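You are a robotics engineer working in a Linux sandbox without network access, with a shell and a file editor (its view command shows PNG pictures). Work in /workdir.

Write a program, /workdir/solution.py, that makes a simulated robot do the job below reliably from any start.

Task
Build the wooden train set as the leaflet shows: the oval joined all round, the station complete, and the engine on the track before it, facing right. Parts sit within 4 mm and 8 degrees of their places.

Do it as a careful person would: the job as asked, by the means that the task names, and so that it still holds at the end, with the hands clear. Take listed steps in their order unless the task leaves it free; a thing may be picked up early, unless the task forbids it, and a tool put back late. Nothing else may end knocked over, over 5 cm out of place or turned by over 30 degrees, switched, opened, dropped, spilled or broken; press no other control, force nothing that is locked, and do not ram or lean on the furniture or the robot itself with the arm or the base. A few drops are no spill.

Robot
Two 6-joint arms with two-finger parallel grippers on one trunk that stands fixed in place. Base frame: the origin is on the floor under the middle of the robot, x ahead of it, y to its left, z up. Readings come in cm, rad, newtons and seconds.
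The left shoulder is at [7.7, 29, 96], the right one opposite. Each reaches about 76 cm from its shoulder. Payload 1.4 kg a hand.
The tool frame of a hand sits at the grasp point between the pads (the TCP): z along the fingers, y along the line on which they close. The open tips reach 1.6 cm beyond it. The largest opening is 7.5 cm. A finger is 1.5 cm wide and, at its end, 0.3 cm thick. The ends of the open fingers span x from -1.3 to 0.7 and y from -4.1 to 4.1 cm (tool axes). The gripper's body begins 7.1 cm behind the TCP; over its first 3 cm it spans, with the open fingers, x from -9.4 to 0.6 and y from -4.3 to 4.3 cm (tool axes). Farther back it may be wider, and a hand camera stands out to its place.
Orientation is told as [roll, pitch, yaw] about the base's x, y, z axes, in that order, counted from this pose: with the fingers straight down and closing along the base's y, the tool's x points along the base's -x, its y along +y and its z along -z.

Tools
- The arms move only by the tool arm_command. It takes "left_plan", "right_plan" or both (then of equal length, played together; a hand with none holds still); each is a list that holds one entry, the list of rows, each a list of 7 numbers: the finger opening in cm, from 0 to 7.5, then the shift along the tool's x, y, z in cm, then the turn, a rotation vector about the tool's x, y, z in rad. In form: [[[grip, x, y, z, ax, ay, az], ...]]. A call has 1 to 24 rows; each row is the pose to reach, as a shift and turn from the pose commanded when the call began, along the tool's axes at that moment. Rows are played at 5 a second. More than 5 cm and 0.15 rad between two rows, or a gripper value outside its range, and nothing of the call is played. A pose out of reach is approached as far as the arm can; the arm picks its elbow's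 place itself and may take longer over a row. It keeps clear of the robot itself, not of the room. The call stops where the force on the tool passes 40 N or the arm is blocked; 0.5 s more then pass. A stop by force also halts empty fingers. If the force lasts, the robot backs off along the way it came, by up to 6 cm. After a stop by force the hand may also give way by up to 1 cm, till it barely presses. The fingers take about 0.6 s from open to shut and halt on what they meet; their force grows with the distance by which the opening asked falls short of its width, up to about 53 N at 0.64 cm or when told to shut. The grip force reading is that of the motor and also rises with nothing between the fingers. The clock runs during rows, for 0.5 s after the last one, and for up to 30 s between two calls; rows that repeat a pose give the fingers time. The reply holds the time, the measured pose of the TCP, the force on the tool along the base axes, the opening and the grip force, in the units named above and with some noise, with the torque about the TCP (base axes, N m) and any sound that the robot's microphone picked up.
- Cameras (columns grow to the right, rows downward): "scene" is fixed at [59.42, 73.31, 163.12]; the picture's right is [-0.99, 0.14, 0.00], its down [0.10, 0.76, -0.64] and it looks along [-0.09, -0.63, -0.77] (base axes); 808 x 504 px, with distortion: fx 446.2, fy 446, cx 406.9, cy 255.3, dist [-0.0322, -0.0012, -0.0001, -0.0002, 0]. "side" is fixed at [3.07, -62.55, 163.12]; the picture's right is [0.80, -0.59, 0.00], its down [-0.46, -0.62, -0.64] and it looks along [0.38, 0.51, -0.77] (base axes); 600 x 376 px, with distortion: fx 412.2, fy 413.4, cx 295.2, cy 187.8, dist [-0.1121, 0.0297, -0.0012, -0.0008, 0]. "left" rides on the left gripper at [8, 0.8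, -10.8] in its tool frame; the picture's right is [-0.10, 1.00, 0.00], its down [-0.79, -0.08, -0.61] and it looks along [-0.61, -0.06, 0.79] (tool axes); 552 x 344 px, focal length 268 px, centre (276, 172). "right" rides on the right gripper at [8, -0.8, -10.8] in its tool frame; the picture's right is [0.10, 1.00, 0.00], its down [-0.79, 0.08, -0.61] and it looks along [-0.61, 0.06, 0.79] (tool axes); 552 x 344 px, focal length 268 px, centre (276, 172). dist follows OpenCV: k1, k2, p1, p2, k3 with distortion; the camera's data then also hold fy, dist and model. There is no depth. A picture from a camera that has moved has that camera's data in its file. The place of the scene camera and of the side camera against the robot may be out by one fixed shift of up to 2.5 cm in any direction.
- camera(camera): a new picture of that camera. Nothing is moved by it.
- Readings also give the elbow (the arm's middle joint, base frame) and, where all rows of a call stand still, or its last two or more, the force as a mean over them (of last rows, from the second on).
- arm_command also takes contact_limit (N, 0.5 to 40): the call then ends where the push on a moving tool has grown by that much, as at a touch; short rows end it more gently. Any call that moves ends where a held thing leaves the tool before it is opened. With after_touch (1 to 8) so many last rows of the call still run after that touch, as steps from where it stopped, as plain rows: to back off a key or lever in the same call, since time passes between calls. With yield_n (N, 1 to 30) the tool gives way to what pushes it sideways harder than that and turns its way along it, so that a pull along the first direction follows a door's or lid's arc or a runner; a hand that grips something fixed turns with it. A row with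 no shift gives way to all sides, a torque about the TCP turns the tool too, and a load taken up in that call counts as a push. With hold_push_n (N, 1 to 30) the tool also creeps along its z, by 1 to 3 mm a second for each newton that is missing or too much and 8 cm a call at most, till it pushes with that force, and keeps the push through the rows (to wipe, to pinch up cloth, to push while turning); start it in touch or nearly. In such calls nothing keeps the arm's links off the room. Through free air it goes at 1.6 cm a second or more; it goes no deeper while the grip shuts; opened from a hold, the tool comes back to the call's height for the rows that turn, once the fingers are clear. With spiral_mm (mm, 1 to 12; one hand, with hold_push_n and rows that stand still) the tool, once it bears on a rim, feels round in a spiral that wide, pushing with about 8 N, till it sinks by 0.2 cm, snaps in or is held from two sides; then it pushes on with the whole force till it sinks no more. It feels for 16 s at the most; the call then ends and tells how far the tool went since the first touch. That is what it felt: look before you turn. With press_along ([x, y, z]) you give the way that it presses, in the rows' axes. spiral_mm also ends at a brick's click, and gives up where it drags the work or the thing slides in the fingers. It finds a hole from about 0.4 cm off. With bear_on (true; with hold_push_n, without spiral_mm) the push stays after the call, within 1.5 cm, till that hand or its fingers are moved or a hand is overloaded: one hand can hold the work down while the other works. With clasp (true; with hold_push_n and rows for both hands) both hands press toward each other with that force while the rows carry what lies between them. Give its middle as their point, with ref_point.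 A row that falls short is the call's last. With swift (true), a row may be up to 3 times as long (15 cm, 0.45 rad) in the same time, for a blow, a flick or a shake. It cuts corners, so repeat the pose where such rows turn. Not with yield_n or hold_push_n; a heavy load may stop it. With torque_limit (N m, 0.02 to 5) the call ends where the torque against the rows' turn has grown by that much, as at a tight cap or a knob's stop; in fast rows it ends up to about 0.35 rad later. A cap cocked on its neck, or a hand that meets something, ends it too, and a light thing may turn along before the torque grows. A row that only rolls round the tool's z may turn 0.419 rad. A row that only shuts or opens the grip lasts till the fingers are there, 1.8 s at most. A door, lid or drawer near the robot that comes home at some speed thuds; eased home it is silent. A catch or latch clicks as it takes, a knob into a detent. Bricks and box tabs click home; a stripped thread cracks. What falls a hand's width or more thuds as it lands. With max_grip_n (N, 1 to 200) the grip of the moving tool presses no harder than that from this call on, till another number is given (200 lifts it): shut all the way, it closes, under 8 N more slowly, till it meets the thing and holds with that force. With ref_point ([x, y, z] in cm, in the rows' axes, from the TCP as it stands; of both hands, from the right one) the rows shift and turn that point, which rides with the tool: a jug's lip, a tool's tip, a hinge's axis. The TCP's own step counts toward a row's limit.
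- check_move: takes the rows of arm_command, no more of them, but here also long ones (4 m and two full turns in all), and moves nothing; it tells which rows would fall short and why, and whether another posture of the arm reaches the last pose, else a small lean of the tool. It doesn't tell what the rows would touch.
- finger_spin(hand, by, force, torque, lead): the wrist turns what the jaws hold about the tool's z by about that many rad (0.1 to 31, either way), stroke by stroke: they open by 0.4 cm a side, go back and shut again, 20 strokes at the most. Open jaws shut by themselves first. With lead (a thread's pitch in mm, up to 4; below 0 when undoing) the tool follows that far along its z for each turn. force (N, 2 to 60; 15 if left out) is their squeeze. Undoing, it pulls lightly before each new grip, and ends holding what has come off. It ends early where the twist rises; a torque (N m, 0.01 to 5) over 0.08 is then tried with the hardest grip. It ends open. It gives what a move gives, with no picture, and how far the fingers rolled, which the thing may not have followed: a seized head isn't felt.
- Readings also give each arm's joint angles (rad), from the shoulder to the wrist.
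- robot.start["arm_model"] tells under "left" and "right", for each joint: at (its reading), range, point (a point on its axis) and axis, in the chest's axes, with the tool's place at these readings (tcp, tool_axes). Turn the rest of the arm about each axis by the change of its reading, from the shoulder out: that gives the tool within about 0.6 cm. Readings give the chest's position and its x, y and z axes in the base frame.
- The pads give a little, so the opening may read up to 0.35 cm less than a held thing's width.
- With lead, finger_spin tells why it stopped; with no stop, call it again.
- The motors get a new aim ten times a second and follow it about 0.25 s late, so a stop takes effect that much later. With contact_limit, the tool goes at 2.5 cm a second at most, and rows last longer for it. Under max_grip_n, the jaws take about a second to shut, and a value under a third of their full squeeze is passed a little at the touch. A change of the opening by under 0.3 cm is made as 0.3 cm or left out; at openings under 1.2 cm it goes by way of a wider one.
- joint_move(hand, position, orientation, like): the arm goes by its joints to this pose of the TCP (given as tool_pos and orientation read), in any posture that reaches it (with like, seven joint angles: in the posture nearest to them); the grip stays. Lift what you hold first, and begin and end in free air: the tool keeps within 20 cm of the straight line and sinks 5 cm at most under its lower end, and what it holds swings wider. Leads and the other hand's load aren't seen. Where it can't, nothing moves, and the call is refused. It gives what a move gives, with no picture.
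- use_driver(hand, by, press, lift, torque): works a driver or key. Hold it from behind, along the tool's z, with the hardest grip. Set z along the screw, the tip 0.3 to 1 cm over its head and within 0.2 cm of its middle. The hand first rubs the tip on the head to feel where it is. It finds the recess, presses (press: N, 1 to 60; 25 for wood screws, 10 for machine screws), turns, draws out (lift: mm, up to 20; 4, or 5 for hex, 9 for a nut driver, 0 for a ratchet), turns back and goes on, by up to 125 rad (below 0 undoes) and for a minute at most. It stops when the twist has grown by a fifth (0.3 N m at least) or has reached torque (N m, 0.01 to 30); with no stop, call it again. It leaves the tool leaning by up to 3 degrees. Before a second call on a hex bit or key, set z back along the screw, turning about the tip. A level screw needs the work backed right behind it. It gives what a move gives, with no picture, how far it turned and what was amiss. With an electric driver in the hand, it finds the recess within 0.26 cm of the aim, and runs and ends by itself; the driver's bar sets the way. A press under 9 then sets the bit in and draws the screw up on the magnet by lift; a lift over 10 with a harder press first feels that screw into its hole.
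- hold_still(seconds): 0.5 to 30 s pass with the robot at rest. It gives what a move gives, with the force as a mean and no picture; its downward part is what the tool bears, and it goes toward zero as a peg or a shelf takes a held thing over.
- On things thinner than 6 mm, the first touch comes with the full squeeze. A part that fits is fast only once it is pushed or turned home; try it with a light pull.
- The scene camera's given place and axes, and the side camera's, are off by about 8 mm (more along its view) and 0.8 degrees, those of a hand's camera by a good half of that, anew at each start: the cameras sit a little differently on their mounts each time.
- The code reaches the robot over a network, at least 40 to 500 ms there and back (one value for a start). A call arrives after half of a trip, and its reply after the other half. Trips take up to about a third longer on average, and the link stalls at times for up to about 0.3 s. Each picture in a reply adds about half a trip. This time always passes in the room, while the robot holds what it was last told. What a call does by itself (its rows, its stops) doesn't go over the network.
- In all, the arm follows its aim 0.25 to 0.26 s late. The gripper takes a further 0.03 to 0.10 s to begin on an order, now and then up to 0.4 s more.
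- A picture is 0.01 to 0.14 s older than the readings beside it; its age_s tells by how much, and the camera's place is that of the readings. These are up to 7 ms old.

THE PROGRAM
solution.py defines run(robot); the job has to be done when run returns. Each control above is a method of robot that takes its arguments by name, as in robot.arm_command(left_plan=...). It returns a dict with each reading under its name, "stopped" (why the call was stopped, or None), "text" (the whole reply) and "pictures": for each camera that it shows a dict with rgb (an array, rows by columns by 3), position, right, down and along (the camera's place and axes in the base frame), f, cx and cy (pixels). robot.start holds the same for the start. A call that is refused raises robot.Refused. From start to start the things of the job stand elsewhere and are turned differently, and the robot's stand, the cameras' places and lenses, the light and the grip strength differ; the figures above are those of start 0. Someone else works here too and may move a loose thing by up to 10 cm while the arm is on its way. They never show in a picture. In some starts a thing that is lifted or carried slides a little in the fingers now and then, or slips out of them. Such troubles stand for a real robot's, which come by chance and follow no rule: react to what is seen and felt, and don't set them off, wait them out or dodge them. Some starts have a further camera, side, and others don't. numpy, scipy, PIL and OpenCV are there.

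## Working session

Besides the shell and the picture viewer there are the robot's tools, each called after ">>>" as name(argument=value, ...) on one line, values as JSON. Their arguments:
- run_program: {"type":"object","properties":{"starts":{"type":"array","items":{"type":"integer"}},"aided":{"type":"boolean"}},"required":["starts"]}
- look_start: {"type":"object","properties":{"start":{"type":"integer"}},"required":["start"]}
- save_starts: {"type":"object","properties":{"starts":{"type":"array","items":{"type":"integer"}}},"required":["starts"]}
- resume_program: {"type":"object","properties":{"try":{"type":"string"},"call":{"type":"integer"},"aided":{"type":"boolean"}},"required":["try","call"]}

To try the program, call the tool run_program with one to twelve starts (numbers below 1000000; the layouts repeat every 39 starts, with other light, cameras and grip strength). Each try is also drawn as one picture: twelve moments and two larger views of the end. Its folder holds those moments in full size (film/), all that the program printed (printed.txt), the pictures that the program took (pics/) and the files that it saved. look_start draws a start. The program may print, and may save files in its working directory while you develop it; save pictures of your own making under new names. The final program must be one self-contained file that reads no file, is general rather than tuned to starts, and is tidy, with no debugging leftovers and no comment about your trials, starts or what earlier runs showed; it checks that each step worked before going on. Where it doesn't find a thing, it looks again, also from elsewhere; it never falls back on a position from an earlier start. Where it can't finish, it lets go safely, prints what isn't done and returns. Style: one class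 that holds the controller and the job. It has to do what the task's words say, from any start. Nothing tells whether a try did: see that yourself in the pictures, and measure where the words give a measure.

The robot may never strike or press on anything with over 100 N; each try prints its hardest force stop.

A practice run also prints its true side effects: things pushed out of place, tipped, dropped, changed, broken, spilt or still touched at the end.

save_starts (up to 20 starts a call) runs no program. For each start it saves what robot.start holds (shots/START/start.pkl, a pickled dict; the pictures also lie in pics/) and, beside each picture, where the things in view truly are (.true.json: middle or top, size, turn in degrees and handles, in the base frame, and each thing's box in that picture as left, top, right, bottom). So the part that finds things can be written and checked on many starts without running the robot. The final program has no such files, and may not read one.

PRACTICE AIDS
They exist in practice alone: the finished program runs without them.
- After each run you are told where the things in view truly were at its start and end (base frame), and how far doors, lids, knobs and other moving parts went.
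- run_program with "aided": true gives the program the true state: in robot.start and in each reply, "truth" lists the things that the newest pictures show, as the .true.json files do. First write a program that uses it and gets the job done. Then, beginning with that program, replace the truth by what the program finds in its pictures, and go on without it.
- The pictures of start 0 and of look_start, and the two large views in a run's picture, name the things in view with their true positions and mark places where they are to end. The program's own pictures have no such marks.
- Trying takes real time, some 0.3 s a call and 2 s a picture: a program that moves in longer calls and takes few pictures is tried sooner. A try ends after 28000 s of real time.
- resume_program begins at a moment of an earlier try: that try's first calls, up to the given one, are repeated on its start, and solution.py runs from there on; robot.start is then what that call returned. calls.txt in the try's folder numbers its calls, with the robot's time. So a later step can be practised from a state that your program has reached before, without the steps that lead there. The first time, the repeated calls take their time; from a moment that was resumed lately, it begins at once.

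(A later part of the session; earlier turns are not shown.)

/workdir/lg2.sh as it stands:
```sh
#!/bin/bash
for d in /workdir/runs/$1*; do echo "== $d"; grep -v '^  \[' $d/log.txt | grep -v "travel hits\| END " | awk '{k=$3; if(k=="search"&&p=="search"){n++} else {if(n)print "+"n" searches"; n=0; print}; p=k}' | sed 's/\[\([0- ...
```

>>> run_program(starts=[219,220,221,222,223,224,225,226,227,228,229,230])

```text
start 219: the program ran to its end; ended at 643 s after 505 calls; force stops 0; side effects: none; picture: runs/052_start219/film.png
truly, at the start (base frame, cm): toy station middle [37.2, 5.5, 74.9], turned -90.0 degrees; curved track middle [61.0, -24.2, 74.6], turned -170.0 degrees; curved track middle [47.4, -22.1, 74.6], turned 55.0 degrees; curved track middle [38.2, -24.0, 74.6], turned -92.0 degrees; curved track middle [28.8, -19.6, 74.6], turned -77.0 degrees; straight track middle [43.2, -34.4, 74.6], turned 9.0 degrees; curved track middle [59.1, 27.3, 74.6], turned 82.0 degrees; curved track middle [44.5, 30.0, 74.6], turned -94.0 degrees; curved track middle [36.4, 32.2, 74.6], turned 90.0 degrees; curved track middle [27.8, 24.8, 74.6], turned -83.0 degrees; toy engine middle [28.2, 42.5, 76.6], turned 23.0 degrees; roof post middle [60.3, -6.3, 77.0], turned 48.0 degrees; roof post middle [55.6, -4.3, 77.0], turned 153.0 degrees; toy signal middle [62.3, -31.9, 77.5], turned -66.0 degrees; toy tree middle [44.3, 41.2, 77.3], turned -104.0 degrees; toy tree middle [72.4, -31.7, 77.3], turned 26.0 degrees
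truly, at the end (base frame, cm): toy station middle [32.2, 4.2, 74.9], turned -89.0 degrees; curved track middle [33.0, 20.3, 74.6], turned -158.0 degrees; curved track middle [28.8, -7.2, 74.6], turned -67.0 degrees; curved track middle [41.8, -11.7, 74.6], turned 23.0 degrees; curved track middle [34.3, -12.2, 74.6], turned -22.0 degrees; straight track middle [47.6, 5.3, 74.6], turned 91.0 degrees; curved track middle [28.0, 14.7, 74.6], turned -111.0 degrees; curved track middle [46.2, 15.8, 74.6], turned 113.0 degrees; curved track middle [46.9, -6.0, 74.6], turned 68.0 degrees; curved track middle [40.6, 20.8, 74.6], turned 159.0 degrees; toy engine middle [27.4, 4.1, 77.6], turned -91.0 degrees; roof post middle [33.5, 1.1, 77.5], turned 148.0 degrees; roof post middle [33.4, 7.2, 77.5], turned -116.0 degrees; toy signal middle [31.6, -3.3, 78.0], turned -89.0 degrees; toy tree middle [37.2, 11.8, 77.8], turned -147.0 degrees; toy tree middle [37.5, -3.2, 77.8], turned 90.0 degrees
0 retries;  [505 t=643] END sta 0.0/0.0/0, cur 0.9/0.0/1, cur 0.7/-0.0/0, cur 0.4/-0.1/0, cur 0.8/-0.0/0, str 1.4/0.0/0, cur 1.8/-0.0/1, cur 1.8/0.0/1, cur 1.0/0.1/1, cur 0.8/0.1/0, eng 0.2/-0.1/2, sig 0.9/0.0/1, tre 0.8/-0.0/0, tre 0.7/-0.0/0, pos 0.8/0.0/0, pos 0.8/0.0/0, roo 0.8/0.3/0

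start 220: the program ran to its end; ended at 740 s after 621 calls; force stops 0; side effects: none; picture: runs/052_start220/film.png
truly, at the start (base frame, cm): toy station middle [46.6, -11.8, 74.9], turned 8.0 degrees; curved track middle [56.2, -35.0, 74.6], turned -113.0 degrees; curved track middle [46.7, -27.9, 74.6], turned -88.0 degrees; curved track middle [38.6, -38.2, 74.6], turned -76.0 degrees; curved track middle [28.8, -22.8, 74.6], turned -87.0 degrees; straight track middle [45.5, -48.7, 74.6], turned -173.0 degrees; curved track middle [65.1, 26.4, 74.6], turned -20.0 degrees; curved track middle [45.1, 18.3, 74.6], turned 102.0 degrees; curved track middle [43.7, 6.0, 74.6], turned 172.0 degrees; curved track middle [31.4, 15.7, 74.6], turned 34.0 degrees; toy engine middle [29.6, 34.3, 76.6], turned 133.0 degrees; roof post middle [67.4, -35.7, 77.0], turned 171.0 degrees; roof post middle [32.5, -13.6, 77.0], turned 25.0 degrees; toy signal middle [48.4, -40.6, 77.5], turned -89.0 degrees; toy tree middle [46.6, 46.8, 77.3], turned 55.0 degrees; toy tree middle [63.0, -56.0, 77.3], turned 84.0 degrees
truly, at the end (base frame, cm): toy station middle [30.2, 5.7, 74.9], turned -91.0 degrees; curved track middle [44.6, -5.0, 74.6], turned 66.0 degrees; curved track middle [32.0, -10.7, 74.6], turned -23.0 degrees; curved track middle [26.5, -5.6, 74.6], turned -69.0 degrees; curved track middle [39.4, -10.6, 74.6], turned 22.0 degrees; straight track middle [45.5, 6.4, 74.6], turned 89.0 degrees; curved track middle [26.4, 16.3, 74.6], turned -113.0 degrees; curved track middle [31.5, 21.8, 74.6], turned -158.0 degrees; curved track middle [44.4, 16.9, 74.6], turned 112.0 degrees; curved track middle [39.0, 22.0, 74.6], turned 157.0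 degrees; toy engine middle [25.4, 5.7, 77.6], turned -91.0 degrees; roof post middle [31.4, 2.6, 77.5], turned -69.0 degrees; roof post middle [31.4, 8.6, 77.5], turned 50.0 degrees; toy signal middle [29.3, -1.8, 78.0], turned -91.0 degrees; toy tree middle [35.4, 13.1, 77.8], turned -140.0 degrees; toy tree middle [35.3, -1.9, 77.8], turned 138.0 degrees
2 retries;  [621 t=740] END sta 0.0/0.0/0, cur 0.5/0.1/1, cur 0.7/-0.0/0, cur 1.6/-0.0/0, cur 1.4/-0.1/0, str 1.5/0.1/0, cur 1.1/0.1/0, cur 0.4/0.0/0, cur 0.7/-0.0/1, cur 1.1/0.2/0, eng 1.2/0.2/1, sig 0.9/-0.1/0, tre 1.0/-0.1/0, tre 1.1/-0.1/0, pos 0.6/0.0/0, pos 0.5/-0.0/0, roo 0.4/0.1/1

start 221: the program ran to its end; ended at 747 s after 540 calls; force stops 0; side effects: none; picture: runs/052_start221/film.png
truly, at the start (base frame, cm): toy station middle [48.6, -1.2, 74.9], turned 9.0 degrees; curved track middle [58.9, -17.5, 74.6], turned 46.0 degrees; curved track middle [43.5, -31.4, 74.6], turned 71.0 degrees; curved track middle [38.4, -16.4, 74.6], turned 35.0 degrees; curved track middle [32.8, -28.9, 74.6], turned -96.0 degrees; straight track middle [40.9, -42.5, 74.6], turned -4.0 degrees; curved track middle [66.1, 23.9, 74.6], turned 86.0 degrees; curved track middle [51.5, 21.1, 74.6], turned -99.0 degrees; curved track middle [43.0, 27.1, 74.6], turned 94.0 degrees; curved track middle [34.7, 27.6, 74.6], turned -102.0 degrees; toy engine middle [45.2, 44.6, 76.6], turned -137.0 degrees; roof post middle [33.1, -50.9, 77.0], turned 103.0 degrees; roof post middle [67.4, -40.5, 77.0], turned -104.0 degrees; toy signal middle [51.9, -44.4, 77.5], turned -95.0 degrees; toy tree middle [66.3, 2.7, 77.3], turned 1.0 degrees; toy tree middle [65.4, -51.4, 77.3], turned 90.0 degrees
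truly, at the end (base frame, cm): toy station middle [35.2, -6.3, 74.9], turned -90.0 degrees; curved track middle [49.5, -16.9, 74.6], turned 67.0 degrees; curved track middle [37.1, -22.6, 74.6], turned -23.0 degrees; curved track middle [44.5, -22.4, 74.6], turned 22.0 degrees; curved track middle [31.5, -17.6, 74.6], turned -68.0 degrees; straight track middle [50.4, -5.4, 74.6], turned 90.0 degrees; curved track middle [31.3, 4.4, 74.6], turned -113.0 degrees; curved track middle [36.4, 9.9, 74.6], turned -158.0 degrees; curved track middle [43.9, 10.1, 74.6], turned 157.0 degrees; curved track middle [49.3, 5.0, 74.6], turned 112.0 degrees; toy engine middle [30.4, -6.3, 77.5], turned -90.0 degrees; roof post middle [36.4, -3.3, 77.5], turned -160.0 degrees; roof post middle [36.3, -9.3, 77.5], turned -159.0 degrees; toy signal middle [34.3, -13.7, 78.0], turned -90.0 degrees; toy tree middle [40.3, -13.8, 77.8], turned 88.0 degrees; toy tree middle [40.4, 1.1, 77.8], turned -73.0 degrees
0 retries;  [540 t=747] END sta 0.0/0.0/0, cur 0.4/-0.0/0, cur 1.6/0.0/0, cur 0.8/-0.0/0, cur 0.4/-0.1/0, str 1.0/-0.1/0, cur 1.0/0.0/1, cur 0.2/-0.0/1, cur 1.1/-0.1/0, cur 0.7/-0.0/0, eng 0.9/-0.0/0, sig 0.6/-0.0/1, tre 0.8/-0.1/0, tre 0.9/-0.1/0, pos 0.8/0.0/0, pos 0.5/0.0/0, roo 1.4/-0.1/0

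start 222: the program ran to its end; ended at 945 s after 610 calls; force stops 0; side effects: none; picture: runs/052_start222/film.png
truly, at the start (base frame, cm): toy station middle [38.7, 18.6, 74.9], turned -107.0 degrees; curved track middle [67.7, -13.3, 74.6], turned 10.0 degrees; curved track middle [39.5, -6.3, 74.6], turned 61.0 degrees; curved track middle [45.8, -18.9, 74.6], turned 164.0 degrees; curved track middle [27.7, -2.6, 74.6], turned -95.0 degrees; straight track middle [36.8, -27.3, 74.6], turned -6.0 degrees; curved track middle [64.2, 47.9, 74.6], turned -83.0 degrees; curved track middle [50.7, 39.6, 74.6], turned 96.0 degrees; curved track middle [38.4, 40.3, 74.6], turned 77.0 degrees; curved track middle [26.4, 38.7, 74.6], turned -89.0 degrees; toy engine middle [29.2, 56.2, 76.6], turned 165.0 degrees; roof post middle [51.5, -31.7, 77.0], turned 151.0 degrees; roof post middle [24.3, -30.8, 77.0], turned -64.0 degrees; toy signal middle [54.3, -24.7, 77.5], turned -70.0 degrees; toy tree middle [71.0, 47.1, 77.3], turned -85.0 degrees; toy tree middle [44.9, -38.9, 77.3], turned -92.0 degrees
truly, at the end (base frame, cm): toy station middle [32.6, 2.1, 74.9], turned -90.0 degrees; curved track middle [33.5, 18.2, 74.6], turned -158.0 degrees; curved track middle [29.0, -9.2, 74.6], turned -67.0 degrees; curved track middle [42.1, -13.9, 74.6], turned 23.0 degrees; curved track middle [34.6, -14.3, 74.6], turned -22.0 degrees; straight track middle [47.9, 3.1, 74.6], turned 90.0 degrees; curved track middle [28.5, 12.6, 74.6], turned -111.0 degrees; curved track middle [47.1, -8.3, 74.6], turned 66.0 degrees; curved track middle [41.1, 18.6, 74.6], turned 158.0 degrees; curved track middle [46.5, 13.6, 74.6], turned 113.0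 degrees; toy engine middle [27.8, 1.8, 77.6], turned -90.0 degrees; roof post middle [33.8, 5.0, 77.5], turned 32.0 degrees; roof post middle [33.8, -1.0, 77.5], turned -33.0 degrees; toy signal middle [31.8, -5.5, 78.0], turned -89.0 degrees; toy tree middle [37.8, -5.4, 77.8], turned 55.0 degrees; toy tree middle [37.6, 9.6, 77.8], turned 156.0 degrees
0 retries;  [610 t=944] END sta 0.0/0.0/0, cur 0.7/0.0/0, cur 0.4/-0.0/0, cur 0.5/0.0/0, cur 0.8/0.1/2, str 1.2/-0.1/0, cur 0.5/0.0/0, cur 1.1/0.1/0, cur 0.5/-0.0/0, cur 1.2/0.1/0, eng 2.1/-0.1/1, sig 0.7/0.1/1, tre 0.7/-0.1/0, tre 0.3/-0.2/0, pos 0.8/0.0/0, pos 0.4/-0.0/0, roo 1.1/0.0/0

start 223: the program ran to its end; ended at 818 s after 602 calls; force stops 0; side effects: none; picture: runs/052_start223/film.png
truly, at the start (base frame, cm): toy station middle [38.1, 11.3, 74.9], turned 105.0 degrees; curved track middle [55.6, -15.9, 74.6], turned 87.0 degrees; curved track middle [47.5, -15.1, 74.6], turned 73.0 degrees; curved track middle [37.9, -19.9, 74.6], turned -105.0 degrees; curved track middle [29.1, -20.6, 74.6], turned -93.0 degrees; straight track middle [39.9, -47.9, 74.6], turned 80.0 degrees; curved track middle [56.9, 17.2, 74.6], turned 27.0 degrees; curved track middle [55.7, 30.2, 74.6], turned -76.0 degrees; curved track middle [42.3, 30.2, 74.6], turned 105.0 degrees; curved track middle [30.4, 34.7, 74.6], turned -60.0 degrees; toy engine middle [28.6, 49.9, 76.6], turned 103.0 degrees; roof post middle [58.7, 5.7, 77.0], turned 0.0 degrees; roof post middle [66.8, -31.9, 77.0], turned 139.0 degrees; toy signal middle [48.0, -33.5, 77.5], turned -81.0 degrees; toy tree middle [58.6, 45.6, 77.3], turned 21.0 degrees; toy tree middle [66.1, -23.7, 77.3], turned -40.0 degrees
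truly, at the end (base frame, cm): toy station middle [30.7, 6.0, 74.9], turned -89.0 degrees; curved track middle [26.5, 16.5, 74.6], turned -112.0 degrees; curved track middle [32.8, -10.3, 74.6], turned -22.0 degrees; curved track middle [40.3, -10.0, 74.6], turned 23.0 degrees; curved track middle [45.2, -4.3, 74.6], turned 68.0 degrees; straight track middle [46.0, 7.2, 74.6], turned 91.0 degrees; curved track middle [31.5, 22.1, 74.6], turned -157.0 degrees; curved track middle [39.1, 22.6, 74.6], turned 158.0 degrees; curved track middle [44.7, 17.6, 74.6], turned 113.0 degrees; curved track middle [27.2, -5.3, 74.6], turned -66.0 degrees; toy engine middle [25.9, 6.0, 77.5], turned -89.0 degrees; roof post middle [31.7, 9.1, 77.5], turned 109.0 degrees; roof post middle [31.9, 3.0, 77.5], turned -38.0 degrees; toy signal middle [30.0, -1.5, 78.0], turned -89.0 degrees; toy tree middle [35.7, 13.6, 77.8], turned -88.0 degrees; toy tree middle [36.0, -1.4, 77.8], turned 14.0 degrees
2 retries;  [602 t=818] END sta 0.0/0.0/0, cur 0.3/0.1/0, cur 1.0/0.0/0, cur 1.0/-0.1/0, cur 0.7/-0.0/1, str 1.0/-0.0/0, cur 0.9/-0.0/0, cur 1.2/0.0/0, cur 0.1/-0.0/0, cur 0.8/0.0/0, eng 0.2/-0.1/0, sig 0.4/-0.0/0, tre 0.4/-0.0/0, tre 0.6/-0.1/0, pos 1.3/-0.0/0, pos 0.1/-0.0/0, roo 0.9/-0.1/1

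start 224: the program ran to its end; ended at 652 s after 507 calls; force stops 0; side effects: none; picture: runs/052_start224/film.png
truly, at the start (base frame, cm): toy station middle [40.8, -2.4, 74.9], turned 18.0 degrees; curved track middle [59.8, -35.4, 74.6], turned -86.0 degrees; curved track middle [49.3, -32.5, 74.6], turned 95.0 degrees; curved track middle [42.1, -38.2, 74.6], turned -88.0 degrees; curved track middle [27.6, -34.4, 74.6], turned -92.0 degrees; straight track middle [37.1, -51.9, 74.6], turned 7.0 degrees; curved track middle [50.6, 28.4, 74.6], turned 143.0 degrees; curved track middle [40.0, 14.1, 74.6], turned 8.0 degrees; curved track middle [39.0, 27.0, 74.6], turned -63.0 degrees; curved track middle [28.8, 21.4, 74.6], turned -112.0 degrees; toy engine middle [31.7, 38.3, 76.6], turned 77.0 degrees; roof post middle [27.5, -12.9, 77.0], turned -99.0 degrees; roof post middle [59.6, -22.6, 77.0], turned 86.0 degrees; toy signal middle [65.8, -39.6, 77.5], turned -84.0 degrees; toy tree middle [49.6, 13.1, 77.3], turned -114.0 degrees; toy tree middle [39.6, -25.5, 77.3], turned -102.0 degrees
truly, at the end (base frame, cm): toy station middle [32.4, -1.8, 74.9], turned -90.0 degrees; curved track middle [28.5, 8.7, 74.6], turned -112.0 degrees; curved track middle [34.3, -18.2, 74.6], turned -23.0 degrees; curved track middle [28.7, -13.2, 74.6], turned -68.0 degrees; curved track middle [41.7, -18.0, 74.6], turned 22.0 degrees; straight track middle [47.7, -0.9, 74.6], turned 90.0 degrees; curved track middle [33.6, 14.3, 74.6], turned -158.0 degrees; curved track middle [46.7, -12.5, 74.6], turned 67.0 degrees; curved track middle [41.0, 14.6, 74.6], turned 157.0 degrees; curved track middle [46.6, 9.6, 74.6], turned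 112.0 degrees; toy engine middle [27.5, -1.7, 77.6], turned -91.0 degrees; roof post middle [33.5, 1.1, 77.5], turned -78.0 degrees; roof post middle [33.6, -4.9, 77.5], turned 169.0 degrees; toy signal middle [31.5, -9.3, 78.0], turned -91.0 degrees; toy tree middle [37.5, -9.3, 77.8], turned -123.0 degrees; toy tree middle [37.5, 5.7, 77.8], turned -73.0 degrees
1 retries;  [507 t=652] END sta 0.0/0.0/0, cur 0.8/0.0/0, cur 0.5/-0.1/0, cur 1.6/-0.1/0, cur 1.3/-0.1/0, str 0.5/-0.1/0, cur 1.4/-0.0/0, cur 0.7/-0.0/0, cur 0.9/0.0/0, cur 0.5/0.1/0, eng 1.1/0.1/1, sig 0.6/-0.0/1, tre 0.5/-0.1/0, tre 1.1/-0.1/0, pos 0.5/0.0/0, pos 0.4/0.0/0, roo 0.5/-0.3/0

start 225: the program ran to its end; ended at 663 s after 519 calls; force stops 0; side effects: none; picture: runs/052_start225/film.png
truly, at the start (base frame, cm): toy station middle [39.6, 5.3, 74.9], turned -168.0 degrees; curved track middle [54.7, -23.5, 74.6], turned 88.0 degrees; curved track middle [47.8, -11.5, 74.6], turned 3.0 degrees; curved track middle [31.9, -19.6, 74.6], turned -100.0 degrees; curved track middle [23.1, -16.9, 74.6], turned -107.0 degrees; straight track middle [26.9, -35.1, 74.6], turned 0.0 degrees; curved track middle [65.2, 30.6, 74.6], turned -21.0 degrees; curved track middle [41.2, 26.4, 74.6], turned -86.0 degrees; curved track middle [24.4, 16.9, 74.6], turned 95.0 degrees; curved track middle [24.2, 35.7, 74.6], turned -102.0 degrees; toy engine middle [33.5, 40.7, 76.6], turned 176.0 degrees; roof post middle [48.8, -29.0, 77.0], turned 73.0 degrees; roof post middle [51.7, -34.8, 77.0], turned -167.0 degrees; toy signal middle [40.7, -34.3, 77.5], turned -85.0 degrees; toy tree middle [51.2, 40.3, 77.3], turned 18.0 degrees; toy tree middle [46.3, -23.1, 77.3], turned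 175.0 degrees
truly, at the end (base frame, cm): toy station middle [30.7, -5.8, 74.9], turned -91.0 degrees; curved track middle [44.9, -16.5, 74.6], turned 67.0 degrees; curved track middle [32.4, -22.2, 74.6], turned -23.0 degrees; curved track middle [26.9, -17.1, 74.6], turned -69.0 degrees; curved track middle [39.9, -22.0, 74.6], turned 22.0 degrees; straight track middle [46.0, -5.0, 74.6], turned 89.0 degrees; curved track middle [26.9, 4.9, 74.6], turned -114.0 degrees; curved track middle [45.0, 5.4, 74.6], turned 112.0 degrees; curved track middle [39.5, 10.6, 74.6], turned 157.0 degrees; curved track middle [32.0, 10.3, 74.6], turned -158.0 degrees; toy engine middle [26.0, -5.7, 77.5], turned -90.0 degrees; roof post middle [31.9, -2.8, 77.5], turned -43.0 degrees; roof post middle [31.9, -8.8, 77.5], turned -12.0 degrees; toy signal middle [29.8, -13.3, 78.0], turned -90.0 degrees; toy tree middle [35.8, -13.3, 77.8], turned -18.0 degrees; toy tree middle [35.9, 1.6, 77.8], turned 113.0 degrees
0 retries;  [519 t=663] END sta 0.0/0.0/0, cur 1.0/-0.0/1, cur 0.8/-0.1/0, cur 1.4/-0.1/0, cur 0.4/-0.1/0, str 0.5/-0.1/0, cur 0.9/0.1/0, cur 0.9/0.1/0, cur 0.2/0.1/1, cur 0.6/0.1/0, eng 0.8/0.3/1, sig 1.2/-0.0/0, tre 1.0/-0.1/0, tre 0.1/-0.2/0, pos 0.5/0.0/0, pos 0.3/-0.0/0, roo 1.1/0.2/1

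start 226: the program ran to its end; ended at 608 s after 514 calls; force stops 0; side effects: none; picture: runs/052_start226/film.png
truly, at the start (base frame, cm): toy station middle [26.4, 4.4, 74.9], turned -81.0 degrees; curved track middle [57.1, -16.3, 74.6], turned 26.0 degrees; curved track middle [39.1, -22.5, 74.6], turned -10.0 degrees; curved track middle [34.5, -12.8, 74.6], turned -92.0 degrees; curved track middle [23.1, -17.3, 74.6], turned -97.0 degrees; straight track middle [25.8, -31.6, 74.6], turned 8.0 degrees; curved track middle [46.3, 38.9, 74.6], turned -159.0 degrees; curved track middle [35.7, 37.3, 74.6], turned -98.0 degrees; curved track middle [27.5, 40.2, 74.6], turned 80.0 degrees; curved track middle [19.4, 41.0, 74.6], turned -78.0 degrees; toy engine middle [20.6, 54.5, 76.6], turned 125.0 degrees; roof post middle [51.6, -27.4, 77.0], turned 101.0 degrees; roof post middle [47.8, 6.7, 77.0], turned 150.0 degrees; toy signal middle [41.6, -33.8, 77.5], turned -91.0 degrees; toy tree middle [27.8, 50.9, 77.3], turned 38.0 degrees; toy tree middle [45.8, -10.6, 77.3], turned -157.0 degrees
truly, at the end (base frame, cm): toy station middle [30.8, -5.7, 74.9], turned -89.0 degrees; curved track middle [45.5, -16.0, 74.6], turned 68.0 degrees; curved track middle [27.4, -17.1, 74.6], turned -67.0 degrees; curved track middle [40.6, -21.7, 74.6], turned 23.0 degrees; curved track middle [33.0, -22.1, 74.6], turned -22.0 degrees; straight track middle [46.1, -4.5, 74.6], turned 91.0 degrees; curved track middle [39.1, 10.9, 74.6], turned 158.0 degrees; curved track middle [44.7, 5.9, 74.6], turned 113.0 degrees; curved track middle [31.6, 10.5, 74.6], turned -157.0 degrees; curved track middle [26.7, 4.8, 74.6], turned -111.0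 degrees; toy engine middle [26.0, -5.9, 77.6], turned -89.0 degrees; roof post middle [31.9, -2.7, 77.5], turned 162.0 degrees; roof post middle [32.0, -8.7, 77.5], turned -95.0 degrees; toy signal middle [30.1, -13.3, 78.0], turned -89.0 degrees; toy tree middle [35.8, 1.8, 77.8], turned 85.0 degrees; toy tree middle [36.1, -13.1, 77.8], turned -88.0 degrees
1 retries;  [514 t=608] END sta 0.0/0.0/0, cur 0.8/0.1/0, cur 0.4/0.0/0, cur 1.5/0.1/0, cur 1.3/-0.1/1, str 1.0/-0.1/0, cur 1.0/-0.0/0, cur 1.6/-0.0/0, cur 1.3/-0.0/0, cur 0.3/0.1/1, eng 1.1/-0.1/0, sig 0.6/-0.1/0, tre 0.7/-0.1/0, tre 0.7/-0.2/0, pos 0.4/0.0/0, pos 0.1/0.0/0, roo 0.7/0.4/1

start 227: the program ran to its end; ended at 961 s after 708 calls; force stops 0; side effects: none; picture: runs/052_start227/film.png
truly, at the start (base frame, cm): toy station middle [39.4, 0.6, 74.9], turned -56.0 degrees; curved track middle [55.3, -21.8, 74.6], turned -30.0 degrees; curved track middle [44.5, -18.0, 74.6], turned 108.0 degrees; curved track middle [33.6, -21.9, 74.6], turned -126.0 degrees; curved track middle [22.3, -23.1, 74.6], turned -104.0 degrees; straight track middle [33.0, -47.4, 74.6], turned -121.0 degrees; curved track middle [50.2, 32.9, 74.6], turned -31.0 degrees; curved track middle [41.4, 20.5, 74.6], turned 49.0 degrees; curved track middle [32.6, 38.2, 74.6], turned -81.0 degrees; curved track middle [28.4, 21.1, 74.6], turned -113.0 degrees; toy engine middle [22.7, 47.3, 76.6], turned -16.0 degrees; roof post middle [56.8, -6.3, 77.0], turned 161.0 degrees; roof post middle [21.5, -11.2, 77.0], turned 18.0 degrees; toy signal middle [49.6, -37.3, 77.5], turned -117.0 degrees; toy tree middle [52.5, 22.4, 77.3], turned -140.0 degrees; toy tree middle [44.7, -45.4, 77.3], turned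 -173.0 degrees
truly, at the end (base frame, cm): toy station middle [30.8, -5.7, 74.9], turned -89.0 degrees; curved track middle [45.4, -15.8, 74.6], turned 69.0 degrees; curved track middle [33.1, -22.1, 74.6], turned -22.0 degrees; curved track middle [27.5, -17.1, 74.6], turned -65.0 degrees; curved track middle [40.5, -21.5, 74.6], turned 24.0 degrees; straight track middle [46.1, -4.5, 74.6], turned 92.0 degrees; curved track middle [26.5, 4.8, 74.6], turned -111.0 degrees; curved track middle [31.4, 10.5, 74.6], turned -156.0 degrees; curved track middle [44.6, 6.0, 74.6], turned 114.0 degrees; curved track middle [39.0, 11.0, 74.6], turned 159.0 degrees; toy engine middle [26.0, -5.8, 77.6], turned -89.0 degrees; roof post middle [32.0, -8.7, 77.5], turned 139.0 degrees; roof post middle [31.8, -2.7, 77.5], turned 4.0 degrees; toy signal middle [30.2, -13.2, 78.0], turned -88.0 degrees; toy tree middle [36.2, -13.0, 77.8], turned -160.0 degrees; toy tree middle [35.7, 1.9, 77.8], turned 30.0 degrees
3 retries;  [708 t=960] END sta 0.0/0.0/0, cur 0.7/0.1/0, cur 1.0/0.1/1, cur 1.6/0.1/1, cur 1.1/0.2/0, str 1.4/0.2/0, cur 0.3/0.3/0, cur 0.5/0.2/0, cur 0.8/0.1/0, cur 0.7/0.1/0, eng 0.3/0.1/1, sig 0.7/0.1/0, tre 0.7/0.0/0, tre 1.4/-0.1/0, pos 0.2/0.0/0, pos 0.5/0.0/0, roo 2.0/0.4/0

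start 228: the program ran to its end; ended at 783 s after 509 calls; force stops 0; side effects: none; picture: runs/052_start228/film.png
truly, at the start (base frame, cm): toy station middle [42.0, 5.7, 74.9], turned -88.0 degrees; curved track middle [60.2, -25.4, 74.6], turned 15.0 degrees; curved track middle [49.7, -19.1, 74.6], turned 89.0 degrees; curved track middle [40.6, -17.7, 74.6], turned -76.0 degrees; curved track middle [30.9, -10.9, 74.6], turned -82.0 degrees; straight track middle [31.6, -35.3, 74.6], turned -2.0 degrees; curved track middle [64.3, 37.6, 74.6], turned -81.0 degrees; curved track middle [48.1, 24.7, 74.6], turned 91.0 degrees; curved track middle [36.0, 28.6, 74.6], turned 99.0 degrees; curved track middle [28.0, 27.7, 74.6], turned -83.0 degrees; toy engine middle [36.1, 45.2, 76.6], turned -83.0 degrees; roof post middle [51.7, -47.7, 77.0], turned 105.0 degrees; roof post middle [55.9, -1.5, 77.0], turned -126.0 degrees; toy signal middle [47.5, -30.4, 77.5], turned -70.0 degrees; toy tree middle [55.3, 24.2, 77.3], turned -73.0 degrees; toy tree middle [48.1, -39.2, 77.3], turned -130.0 degrees
truly, at the end (base frame, cm): toy station middle [30.0, -5.9, 74.9], turned -90.0 degrees; curved track middle [44.4, -16.6, 74.6], turned 67.0 degrees; curved track middle [31.8, -22.3, 74.6], turned -23.0 degrees; curved track middle [39.3, -22.1, 74.6], turned 22.0 degrees; curved track middle [26.4, -17.3, 74.6], turned -68.0 degrees; straight track middle [45.4, -5.0, 74.6], turned 90.0 degrees; curved track middle [26.2, 4.6, 74.6], turned -113.0 degrees; curved track middle [31.2, 10.2, 74.6], turned -158.0 degrees; curved track middle [44.2, 5.5, 74.6], turned 113.0 degrees; curved track middle [38.6, 10.5, 74.6], turned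 157.0 degrees; toy engine middle [25.2, -5.9, 77.6], turned -90.0 degrees; roof post middle [31.3, -2.9, 77.5], turned 1.0 degrees; roof post middle [31.2, -8.9, 77.5], turned -39.0 degrees; toy signal middle [29.1, -13.4, 78.0], turned -90.0 degrees; toy tree middle [35.2, -13.4, 77.8], turned -97.0 degrees; toy tree middle [35.2, 1.5, 77.8], turned 151.0 degrees
1 retries;  [509 t=783] END sta 0.0/0.0/0, cur 0.9/0.1/0, cur 0.6/0.1/0, cur 0.7/-0.0/1, cur 0.5/-0.1/0, str 1.0/-0.0/0, cur 0.8/0.0/0, cur 1.1/0.0/0, cur 0.6/0.1/0, cur 0.5/0.1/0, eng 0.5/-0.1/0, sig 0.6/-0.1/0, tre 1.0/-0.1/0, tre 0.4/-0.1/0, pos 0.1/0.0/0, pos 0.2/-0.0/0, roo 0.4/0.5/0

start 229: the program ran to its end; ended at 1057 s after 617 calls; force stops 0; side effects: none; picture: runs/052_start229/film.png
truly, at the start (base frame, cm): toy station middle [40.5, 4.2, 74.9], turned -82.0 degrees; curved track middle [61.6, -9.4, 74.6], turned 32.0 degrees; curved track middle [61.1, -20.9, 74.6], turned 83.0 degrees; curved track middle [48.6, -17.5, 74.6], turned -102.0 degrees; curved track middle [39.6, -23.6, 74.6], turned -67.0 degrees; straight track middle [40.1, -48.2, 74.6], turned 143.0 degrees; curved track middle [62.6, 29.7, 74.6], turned -17.0 degrees; curved track middle [51.5, 41.5, 74.6], turned -68.0 degrees; curved track middle [48.1, 26.3, 74.6], turned -36.0 degrees; curved track middle [38.3, 26.1, 74.6], turned -93.0 degrees; toy engine middle [41.9, 38.5, 76.6], turned -92.0 degrees; roof post middle [69.5, -44.6, 77.0], turned -127.0 degrees; roof post middle [63.2, -30.5, 77.0], turned -133.0 degrees; toy signal middle [72.5, -26.8, 77.5], turned -109.0 degrees; toy tree middle [67.5, 41.0, 77.3], turned -114.0 degrees; toy tree middle [51.7, -32.1, 77.3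], turned -129.0 degrees
truly, at the end (base frame, cm): toy station middle [34.8, 6.6, 74.9], turned -89.0 degrees; curved track middle [30.6, 17.2, 74.6], turned -111.0 degrees; curved track middle [35.6, 22.8, 74.6], turned -157.0 degrees; curved track middle [44.5, -9.2, 74.6], turned 24.0 degrees; curved track middle [36.9, -9.6, 74.6], turned -22.0 degrees; straight track middle [50.1, 7.8, 74.6], turned 91.0 degrees; curved track middle [43.1, 23.3, 74.6], turned 158.0 degrees; curved track middle [49.4, -3.6, 74.6], turned 69.0 degrees; curved track middle [48.8, 18.2, 74.6], turned 113.0 degrees; curved track middle [31.4, -4.7, 74.6], turned -67.0 degrees; toy engine middle [30.1, 6.6, 77.6], turned -89.0 degrees; roof post middle [36.1, 3.7, 77.5], turned 98.0 degrees; roof post middle [35.9, 9.6, 77.5], turned -48.0 degrees; toy signal middle [34.1, -0.9, 78.0], turned -88.0 degrees; toy tree middle [40.1, -0.8, 77.8], turned -36.0 degrees; toy tree middle [39.8, 14.2, 77.8], turned -69.0 degrees
1 retries;  [617 t=1056] END sta 0.0/0.0/0, cur 1.1/0.0/0, cur 0.7/0.0/0, cur 0.7/-0.1/0, cur 0.1/-0.1/0, str 1.0/-0.1/1, cur 0.9/-0.0/0, cur 1.0/-0.0/0, cur 0.6/-0.0/1, cur 1.4/0.1/1, eng 0.8/0.2/0, sig 1.2/-0.1/0, tre 1.2/-0.2/0, tre 0.6/0.0/0, pos 0.4/0.0/0, pos 0.3/0.0/0, roo 0.8/-0.2/1

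start 230: the program ran to its end; ended at 923 s after 576 calls; force stops 0; side effects: none; picture: runs/052_start230/film.png
truly, at the start (base frame, cm): toy station middle [37.2, 0.9, 74.9], turned 10.0 degrees; curved track middle [55.9, -25.1, 74.6], turned 87.0 degrees; curved track middle [44.6, -23.0, 74.6], turned 121.0 degrees; curved track middle [33.9, -23.5, 74.6], turned -100.0 degrees; curved track middle [24.1, -14.9, 74.6], turned -113.0 degrees; straight track middle [23.4, -46.6, 74.6], turned -99.0 degrees; curved track middle [54.0, 30.5, 74.6], turned -118.0 degrees; curved track middle [49.5, 18.1, 74.6], turned 154.0 degrees; curved track middle [42.0, 28.2, 74.6], turned 17.0 degrees; curved track middle [26.4, 19.9, 74.6], turned -91.0 degrees; toy engine middle [24.6, 42.9, 76.6], turned 15.0 degrees; roof post middle [45.0, -14.2, 77.0], turned -33.0 degrees; roof post middle [54.8, -13.5, 77.0], turned -52.0 degrees; toy signal middle [46.0, -38.3, 77.5], turned -121.0 degrees; toy tree middle [32.4, 20.5, 77.3], turned -110.0 degrees; toy tree middle [68.0, -29.7, 77.3], turned 172.0 degrees
truly, at the end (base frame, cm): toy station middle [30.6, -4.1, 74.9], turned -89.0 degrees; curved track middle [45.3, -14.4, 74.6], turned 69.0 degrees; curved track middle [40.4, -20.1, 74.6], turned 23.0 degrees; curved track middle [27.3, -15.6, 74.6], turned -68.0 degrees; curved track middle [32.8, -20.5, 74.6], turned -21.0 degrees; straight track middle [45.9, -2.9, 74.6], turned 91.0 degrees; curved track middle [44.6, 7.5, 74.6], turned 114.0 degrees; curved track middle [38.9, 12.5, 74.6], turned 159.0 degrees; curved track middle [31.5, 12.0, 74.6], turned -156.0 degrees; curved track middle [26.4, 6.3, 74.6], turned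 -111.0 degrees; toy engine middle [25.8, -4.3, 77.6], turned -88.0 degrees; roof post middle [31.8, -1.1, 77.5], turned -22.0 degrees; roof post middle [31.9, -7.1, 77.5], turned 19.0 degrees; toy signal middle [29.9, -11.7, 78.0], turned -89.0 degrees; toy tree middle [35.8, 3.5, 77.8], turned -123.0 degrees; toy tree middle [35.9, -11.5, 77.8], turned -126.0 degrees
1 retries;  [576 t=922] END sta 0.0/0.0/0, cur 0.2/0.0/1, cur 0.8/-0.0/0, cur 1.0/-0.1/0, cur 0.6/-0.1/0, str 0.9/0.0/0, cur 0.9/0.0/0, cur 1.3/0.1/0, cur 0.4/0.5/0, cur 0.8/0.2/0, eng 0.6/0.3/1, sig 1.1/-0.1/0, tre 0.7/-0.0/0, tre 0.4/-0.0/0, pos 0.7/-0.0/0, pos 0.2/0.0/0, roo 1.5/0.2/0
```

```bash
cd /workdir; ./lg2.sh 052 'Setb|drag|tipped|lost|Not in|touch'; cat meas.py; cat endviews.py; ls runs/052_start219 | grep -v '^[KLS][0-9]'; du -sh runs/* | sort -h | tail -3
```

```text
== /workdir/runs/052_start219
242 touch up 4 0.72|318 touch up 4 5.78|
== /workdir/runs/052_start220
Setback: the fingers did not close on the station as they should|Setback: the fingers did not close on the station as they should|439 touch up 4 inf|439 touch up 4 inf|
== /workdir/runs/052_start221

== /workdir/runs/052_start222
338 drag curve 1.03 (array([-6.06, -3.5 , 0. ]), np.True_)|
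== /workdir/runs/052_start223
502 touch up 9 2.28|Setback: the left arm was stopped: stopped in row 3 (left hand): the held thing left the tool|Setback: the left arm was stopped: stopped in row 1 (left hand): the held thing left the tool|566 lost roof [48.12 46.64 0. ]|
== /workdir/runs/052_start224
Setback: the station is not where it was expected|
== /workdir/runs/052_start225

== /workdir/runs/052_start226
Setback: the curve is not where it was expected|461 touch up 6 inf|461 touch up 6 inf|
== /workdir/runs/052_start227
Setback: the curve is not where it was expected|292 touch up 5 0.84|Setback: the straight is not where it was expected|368 touch up 4 7.19|Setback: the curve is not where it was expected|424 touch up 5 0.79|441 touch up 6 0.52|459 touch up 3 0.31|552 touch up 7 0.34|608 touch up 6 0.54|679 touch up 9 2.43|
== /workdir/runs/052_start228
Setback: the fingers did not close on the station as they should|
== /workdir/runs/052_start229
Setback: the curve is not where it was expected|
== /workdir/runs/052_start230
Setback: the fingers did not close on the station as they should|373 touch up 4 inf|373 touch up 4 inf|549 touch up 8 0.55|
# order: station x y yaw; 9 track pieces x y yaw; engine x y yaw; 2 posts x y; signal x y yaw; 2 trees x y
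import sys,numpy as np
from core import *
from scipy.optimize import linear_sum_assignment as lsa
def mid(step):
    return carry(step.pose,[step.shape.centre])[0,:2] if step.track or step.kind=='station' else step.pose[:2,3]
for line in open(sys.argv[1]):
    n,*v=line.split();v=np.array(v,float);assert len(v)==44,(n,len(v))
    st,tr,en,po,si,te=v[:3],v[3:30].reshape(9,3),v[30:33],v[33:37].reshape(2,2),v[37:40],v[40:44].reshape(2,2)
    best=None
    for yaw in np.radians(st[2]+np.linspace(-.5,.5,11)):   # the station's turn is told in whole degrees
        R=turn(2,yaw)[:2,:2];at=lambda s:st[:2]+R@(mid(s)-mid(STEPS[0]))
        def match(P,steps):
            D=np.linalg.norm(P[:,None,:2]-np.array([at(s) for s in steps]),axis=2);i,j=lsa(D);return D[i,j],j
        d=np.r_[match(po,STEPS[14:16])[0],match(te,STEPS[12:14])[0],match(si[None],STEPS[11:12])[0]]
        if best is None or (d**2).sum()<best[0]:
            t,j=match(tr,STEPS[1:10]);a=[abs(np.degrees(wrap(np.radians(y)-yaw-yaw_of(STEPS[1+k].pose)))) for y,k in zip(tr[:,2],j)]
            best=((d**2).sum(),t.max(),max(a),match(en[None],STEPS[10:11])[0][0],abs(en[2]-np.degrees(yaw)),d.max(),abs(si[2]-np.degrees(yaw)))
    print(n,'track %.1f mm %.1f deg | engine %.1f mm %.1f deg | dowels %.1f mm, signal %.1f deg'%(best[1]*10,best[2],best[3]*10,best[4],best[5]*10,best[6]))
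import sys,glob
from PIL import Image, ImageDraw
batch=sys.argv[1]; starts=[int(s) for s in sys.argv[2].split(',')]; out=sys.argv[3]
idx=[int(i) for i in (sys.argv[4].split(',') if len(sys.argv)>4 else ['-3','-1'])]
W,H=552,344
cols=len(idx)*(2 if len(idx)==1 else 1)
cols=3 if len(idx) in(1,3) else 2
ims=[]
for s in starts:
    fs=sorted(glob.glob(f'runs/{batch}_start{s}/pics/*.png'),key=lambda f:int(f.split('/')[-1].split('_')[0]))
    for i in idx:
        im=Image.open(fs[i]).convert('RGB').rotate(180)
        ImageDraw.Draw(im).text((4,4),f'{s} {fs[i].split("/")[-1]}',fill=(255,255,0))
        ims.append(im)
rows=(len(ims)+cols-1)//cols
M=Image.new('RGB',(W*cols,H*rows))
for k,im in enumerate(ims): M.paste(im.resize((W,H)),((k%cols)*W,(k//cols)*H))
M.save(out)
calls.pkl
calls.txt
film
film.png
log.txt
pics
printed.txt
solution.py
678M	runs/032_start0
687M	runs/041_start81
691M	runs/036_start30
```

```bash
cd /workdir && for d in runs/0[0-3]*_* runs/04[0-2]_*; do rm -f $d/calls.pkl $d/K*.pkl $d/S*.pkl $d/L*.jpg; done; df -h . | tail -1; grep -v "hover\|peck\|lifted\|grip " runs/052_start227/log.txt | sed -n '28,110p' | cut -c1-150 | sed 's/ t=[0-9]*//; s/  */ /g'
```

```text
/dev/vda        252G   22G   60G  27% /
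 [195] after curve r d=[-0.7 0.2 0.2] rot=[-0.1 -0. 0.3] q=0.91 w=5.05
[195] step 5 straight [ 33.81 -46.53] 0.5 True 0.0
 [216] settle straight r d=[-1.6 0.1 5. ] rot=[-0.1 -0.1 0.4] q=0.97 w=3.88
 [218] settle straight r d=[-1.9 0.3 0.2] rot=[-0.1 0.1 -0. ] q=0.91 w=3.88
 [220] settle straight r d=[-0.3 -0.8 0.3] rot=[-0.1 0. 0. ] q=0.91 w=3.88
 [223] after straight r d=[-0.4 -0.8 0.3] rot=[-0. -0.1 -0. ] q=0.96 w=4.99
[223] step 6 curve [32.23 38.75] 0.5 True 0.0
 [241] settle curve l d=[-0.8 0.1 5.7] rot=[0.2 0.2 0.1] q=0.90 w=3.94
 [243] settle curve l d=[-0.3 -0.1 1.4] rot=[-0. -0.1 0.1] q=0.78 w=3.94
 [246] after curve l d=[-0.6 0.6 0.3] rot=[ 0.1 -0. 0.2] q=0.90 w=5.05
[246] step 7 curve [28.33 21.77] 0.89 True 0.0
 [262] settle curve l d=[-0.6 0.3 6.3] rot=[0.1 0.1 0.3] q=0.95 w=3.94
 [264] settle curve l d=[-0.4 0.7 0.2] rot=[0.2 0.2 0.1] q=0.91 w=3.94
 [267] after curve l d=[-0.4 0.6 0.6] rot=[0.4 0.2 0. ] q=0.90 w=5.05
[267] step 8 curve [41.41 20.12] 1.18 True 0.0
 [285] settle curve l d=[-1.9 1.6 5.1] rot=[0.1 0.1 0. ] q=0.95 w=3.97
 [287] settle curve l d=[-1.3 0.6 0.5] rot=[ 0.4 0.4 -0.1] q=0.83 w=3.97
 [289] settle curve l d=[-0.3 -0.1 0.7] rot=[ 0.3 0.2 -0.1] q=0.81 w=3.97
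 [292] after curve l d=[-0.5 -0.1 0.2] rot=[ 0. -0. 0.] q=0.86 w=5.05
[292] touch up 5 0.84
Setback: the straight is not where it was expected
[298] step 9 curve [49.75 33.09] 2.67 False 0.0
 [311] down curve l d=[-0.8 -0.6 0.2] rot=[-0.1 0.3 0.1] q=0.97 w=3.94
[314] step 9 curve [49.7 33.41] 1.94 True 0.0
 [334] settle curve l d=[-0.5 1. 4.4] rot=[0.2 0.2 0.1] q=0.87 w=3.97
 [336] settle curve l d=[-0.8 0.9 0.2] rot=[ 0. 0.1 -0. ] q=0.76 w=3.97
 [338] settle curve l d=[ 0.3 -0.9 1.5] rot=[ 0. 0.1 -0.2] q=0.72 w=3.97
 [341] after curve l d=[ 0.1 -1.5 0.1] rot=[ 0. -0.1 0.7] q=0.85 w=5.05
[346] END sta 0.0/0.0/0, cur 1.0/0.0/0, cur 0.6/0.1/0, cur 1.4/0.1/0, cur 1.0/0.2/0, str 1.0/0.3/0, cur 0.7/0.3/0, cur 0.4/0.3/1, cur 0.3/0.2/0,
[346] step 10 engine [22.72 47.35] 1.56 True 0.0
 [368] after engine l d=[ 0.3 -0.2 -0.3] rot=[-0.6 -0.2 0. ] q=0.67 w=3.81
[368] touch up 4 7.19
Setback: the curve is not where it was expected
[380] aside curve [ 45.71 -16.19] 1.84
 [384] down curve r d=[-0.8 1.6 0.2] rot=[ 0.5 0.2 -0.1] q=0.91 w=4.06
[387] doubt 4 [ 45.85 -16.22 -0.02]
[390] doubt 4 [ 45.86 -16.24 -0.01]
[393] step 4 curve [ 30.64 -41.72] 0.48 True 0.0
 [417] settle curve r d=[-1.4 -0.1 5. ] rot=[0.1 0.1 6.6] q=0.78 w=3.94
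 [419] settle curve r d=[-1.9 -0.6 -0. ] rot=[-0.2 0.4 0.3] q=0.71 w=3.94
 [421] settle curve r d=[0.1 0.5 0.6] rot=[-0. 0.2 0.2] q=0.69 w=3.94
 [424] after curve r d=[0. 0.2 0.2] rot=[-0. -0. 0.1] q=0.84 w=5.05
[424] touch up 5 0.79
 [434] settle straight r d=[-3.3 1. 0.3] rot=[-0.1 0.1 0.7] q=0.92 w=3.91
 [436] settle straight r d=[-2.5 0.7 0.5] rot=[-0.1 0.1 0.3] q=0.92 w=3.91
 [438] settle straight r d=[ 0.1 -1. 0.1] rot=[-0.1 -0. -0. ] q=0.86 w=3.91
[441] touch up 6 0.52
 [452] settle curve l d=[-1.4 0.4 0.3] rot=[ 0.7 0. -0.1] q=0.81 w=3.94
 [454] settle curve l d=[-1.1 -0.3 0.1] rot=[ 0.3 0. -0.2] q=0.82 w=3.94
 [456] settle curve l d=[-0.6 0.7 0.2] rot=[ 0.4 -0. -0.1] q=0.83 w=3.94
[459] touch up 3 0.31
 [470] settle curve r d=[ 0.7 -2. 0. ] rot=[-0.2 0.4 2.3] q=0.86 w=3.97
 [472] settle curve r d=[-0.7 -0.6 0.2] rot=[-0.2 0.3 0. ] q=0.80 w=3.97
 [474] settle curve r d=[-0.7 -0.4 0.1] rot=[-0.3 0.4 -0. ] q=0.78 w=3.97
[477] step 11 signal [ 49.82 -37.25] 0.53 True 0.0
 [499] after signal r d=[ 0.3 0. -0. ] rot=[ 0.1 -0.1 0.7] q=0.93 w=2.51
[499] step 12 tree [ 44.88 -45.29] 0.43 True 0.0
 [523] after tree r d=[-0. 0.1 -0. ] rot=[ 0.2 -0.2 0. ] q=0.65 w=4.19
[523] step 13 tree [52.64 22.57] 1.24 True 0.0
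 [552] after tree l d=[-0.1 -0. -0. ] rot=[-0.2 0.4 0. ] q=0.78 w=4.12
[552] touch up 7 0.34
 [560] settle curve l d=[-1.5 1.6 0.3] rot=[ 0.5 0.2 -0.2] q=0.88 w=3.97
 [562] settle curve l d=[-1.6 1. 0.3] rot=[ 0.2 0.3 -0. ] q=0.80 w=3.97
 [564] settle curve l d=[-0.8 0.5 0.5] rot=[0.1 0.1 0.1] q=0.74 w=3.97
[567] step 14 post [ 37.81 -30.66] 0.36 True 0.0
 [590] after post r d=[-0.1 -0.1 -0. ] rot=[ 0.2 -0.2 0. ] q=1.00 w=2.45
[590] step 15 post [57.04 -6.16] 2.49 False 0.0
 [605] down post r d=[ 0.1 -0.1 -0.5] rot=[-0.1 -0. -0.1] q=0.96 w=1.36
[608] touch up 6 0.54
 [618] settle curve l d=[-0.8 1.1 0.2] rot=[ 0.6 -0.2 -0.7] q=0.80 w=3.97
 [620] settle curve l d=[-1.4 1. 0.5] rot=[ 0.6 -0.1 -0.2] q=0.78 w=3.97
 [622] settle curve l d=[-0.6 -0.4 0.4] rot=[ 0.2 -0.1 -0.2] q=0.71 w=3.97
[625] step 15 post [ 53.57 -16.21] 0.62 True 0.0
 [648] after post r d=[-0. -0.1 -0. ] rot=[ 0.4 -0.5 0. ] q=0.96 w=2.45
[648] step 16 roof [44.05 50.71] 0.95 True 0.0
 [672] after roof l d=[-2.1 0.5 -0. ] rot=[0.6 1. 0.1] q=0.94 w=5.21
[679] END sta 0.0/0.0/0, cur 0.8/0.1/1, cur 1.4/0.1/0, cur 0.5/0.1/0, cur 1.5/0.2/1, str 0.5/0.2/0, cur 0.6/0.8/0, cur 0.8/0.2/0, cur 1.8/0.1/1,
[679] touch up 9 2.43
 [687] settle curve r d=[-1.1 -1. 0.3] rot=[-0.3 -0. 0.1] q=0.79 w=3.97
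 [689] settle curve r d=[-1.3 0. 0.9] rot=[-0.1 0.3 -0. ] q=0.85 w=3.97
 [691] settle curve r d=[-1. 0.1 0.7] rot=[-0.1 0.3 -0. ] q=0.83 w=3.97
[694] doubt 6 [45.2 5.93 -0.02]
[697] doubt 17 [44.78 6.15 0.6 ]
```

```bash
cd /workdir && for r in 220 228 230; do echo == $r; grep -n -B3 -A2 "did not close" runs/052_start$r/log.txt | cut -c1-110| sed 's/ t=[0-9]*//; s/  */ /g'; done; grep -h "touch up" -A1 runs/043_*/log.txt runs/052_*/log.txt runs/047*/log.txt | grep -v "^--" | awk '/touch up/{c=$NF; getline; print c, ($1=="Setback:")?"FAIL":"ok"}' | sort -n | tr '\n' ';'
```

```text
== 220
9- [61] down curve l d=[ 0.2 0.1 -0. ] rot=[-0.2 0. 0.1] q=0.92 w=3.97
10-[64] step 0 station [ 46.52 -17.06] 0.48 True 0.0
11- [74] grip station r d=[-0.1 -0.9 -4.5] rot=[-0. 0.1 -0.1] q=0.98 w=5.78
12:Setback: the fingers did not close on the station as they should
13-[78] step 0 station [ 46.51 -17.05] 2.08 True 0.0
14- [86] grip station r d=[-0.2 -0.1 -5.1] rot=[ 0.1 0.1 -0.1] q=0.98 w=5.73
15:Setback: the fingers did not close on the station as they should
16-[90] step 0 station [ 46.51 -17.05] 2.43 True 0.0
17- [97] grip station r d=[-0.1 0.8 -0.4] rot=[ 0. -0.1 0. ] q=1.00 w=5.73
== 228
10- [62] down curve r d=[ 0. -0.6 -0.3] rot=[-0.1 0.1 -0. ] q=0.95 w=3.95
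11-[65] step 0 station [36.93 5.43] 0.51 True 0.0
12- [75] grip station l d=[ 0.1 0.1 -5.4] rot=[ 0.1 -0.1 -0. ] q=1.00 w=5.74
13:Setback: the fingers did not close on the station as they should
14-[79] step 0 station [36.96 5.37] 1.02 True 0.0
15- [86] grip station l d=[ 1.5 -0.5 -1.2] rot=[ 0.1 -0.5 0.2] q=1.00 w=5.78
== 230
4- [45] down curve r d=[-0.1 -0.5 -0.6] rot=[-0.2 0.4 0. ] q=0.66 w=3.89
5-[48] step 0 station [38.12 -3.21] 0.5 True 0.0
6- [59] grip station r d=[-0.6 -1.3 -3.2] rot=[-0.3 0.3 -0. ] q=0.99 w=5.77
7:Setback: the fingers did not close on the station as they should
8-[63] step 0 station [38.16 -3.2 ] 1.82 True 0.0
9- [69] grip station r d=[-0.3 1. 1.1] rot=[0.2 0.1 0.2] q=1.00 w=5.74
inf ok;inf ok;inf ok;inf ok;inf ok;0.31 ok;0.32 ok;0.34 ok;0.34 ok;0.37 ok;0.38 ok;0.48 ok;0.51 ok;0.51 ok;0.52 ok;0.53 ok;0.54 ok;0.54 ok;0.54 ok;0.55 ok;0.56 ok;0.72 ok;0.79 ok;0.81 ok;0.84 FAIL;1.17 ok;1.23 ok;1.41 ok;2.23 ok;2.28 ok;2.43 ok;2.44 ok;5.78 ok;7.19 ok;
```

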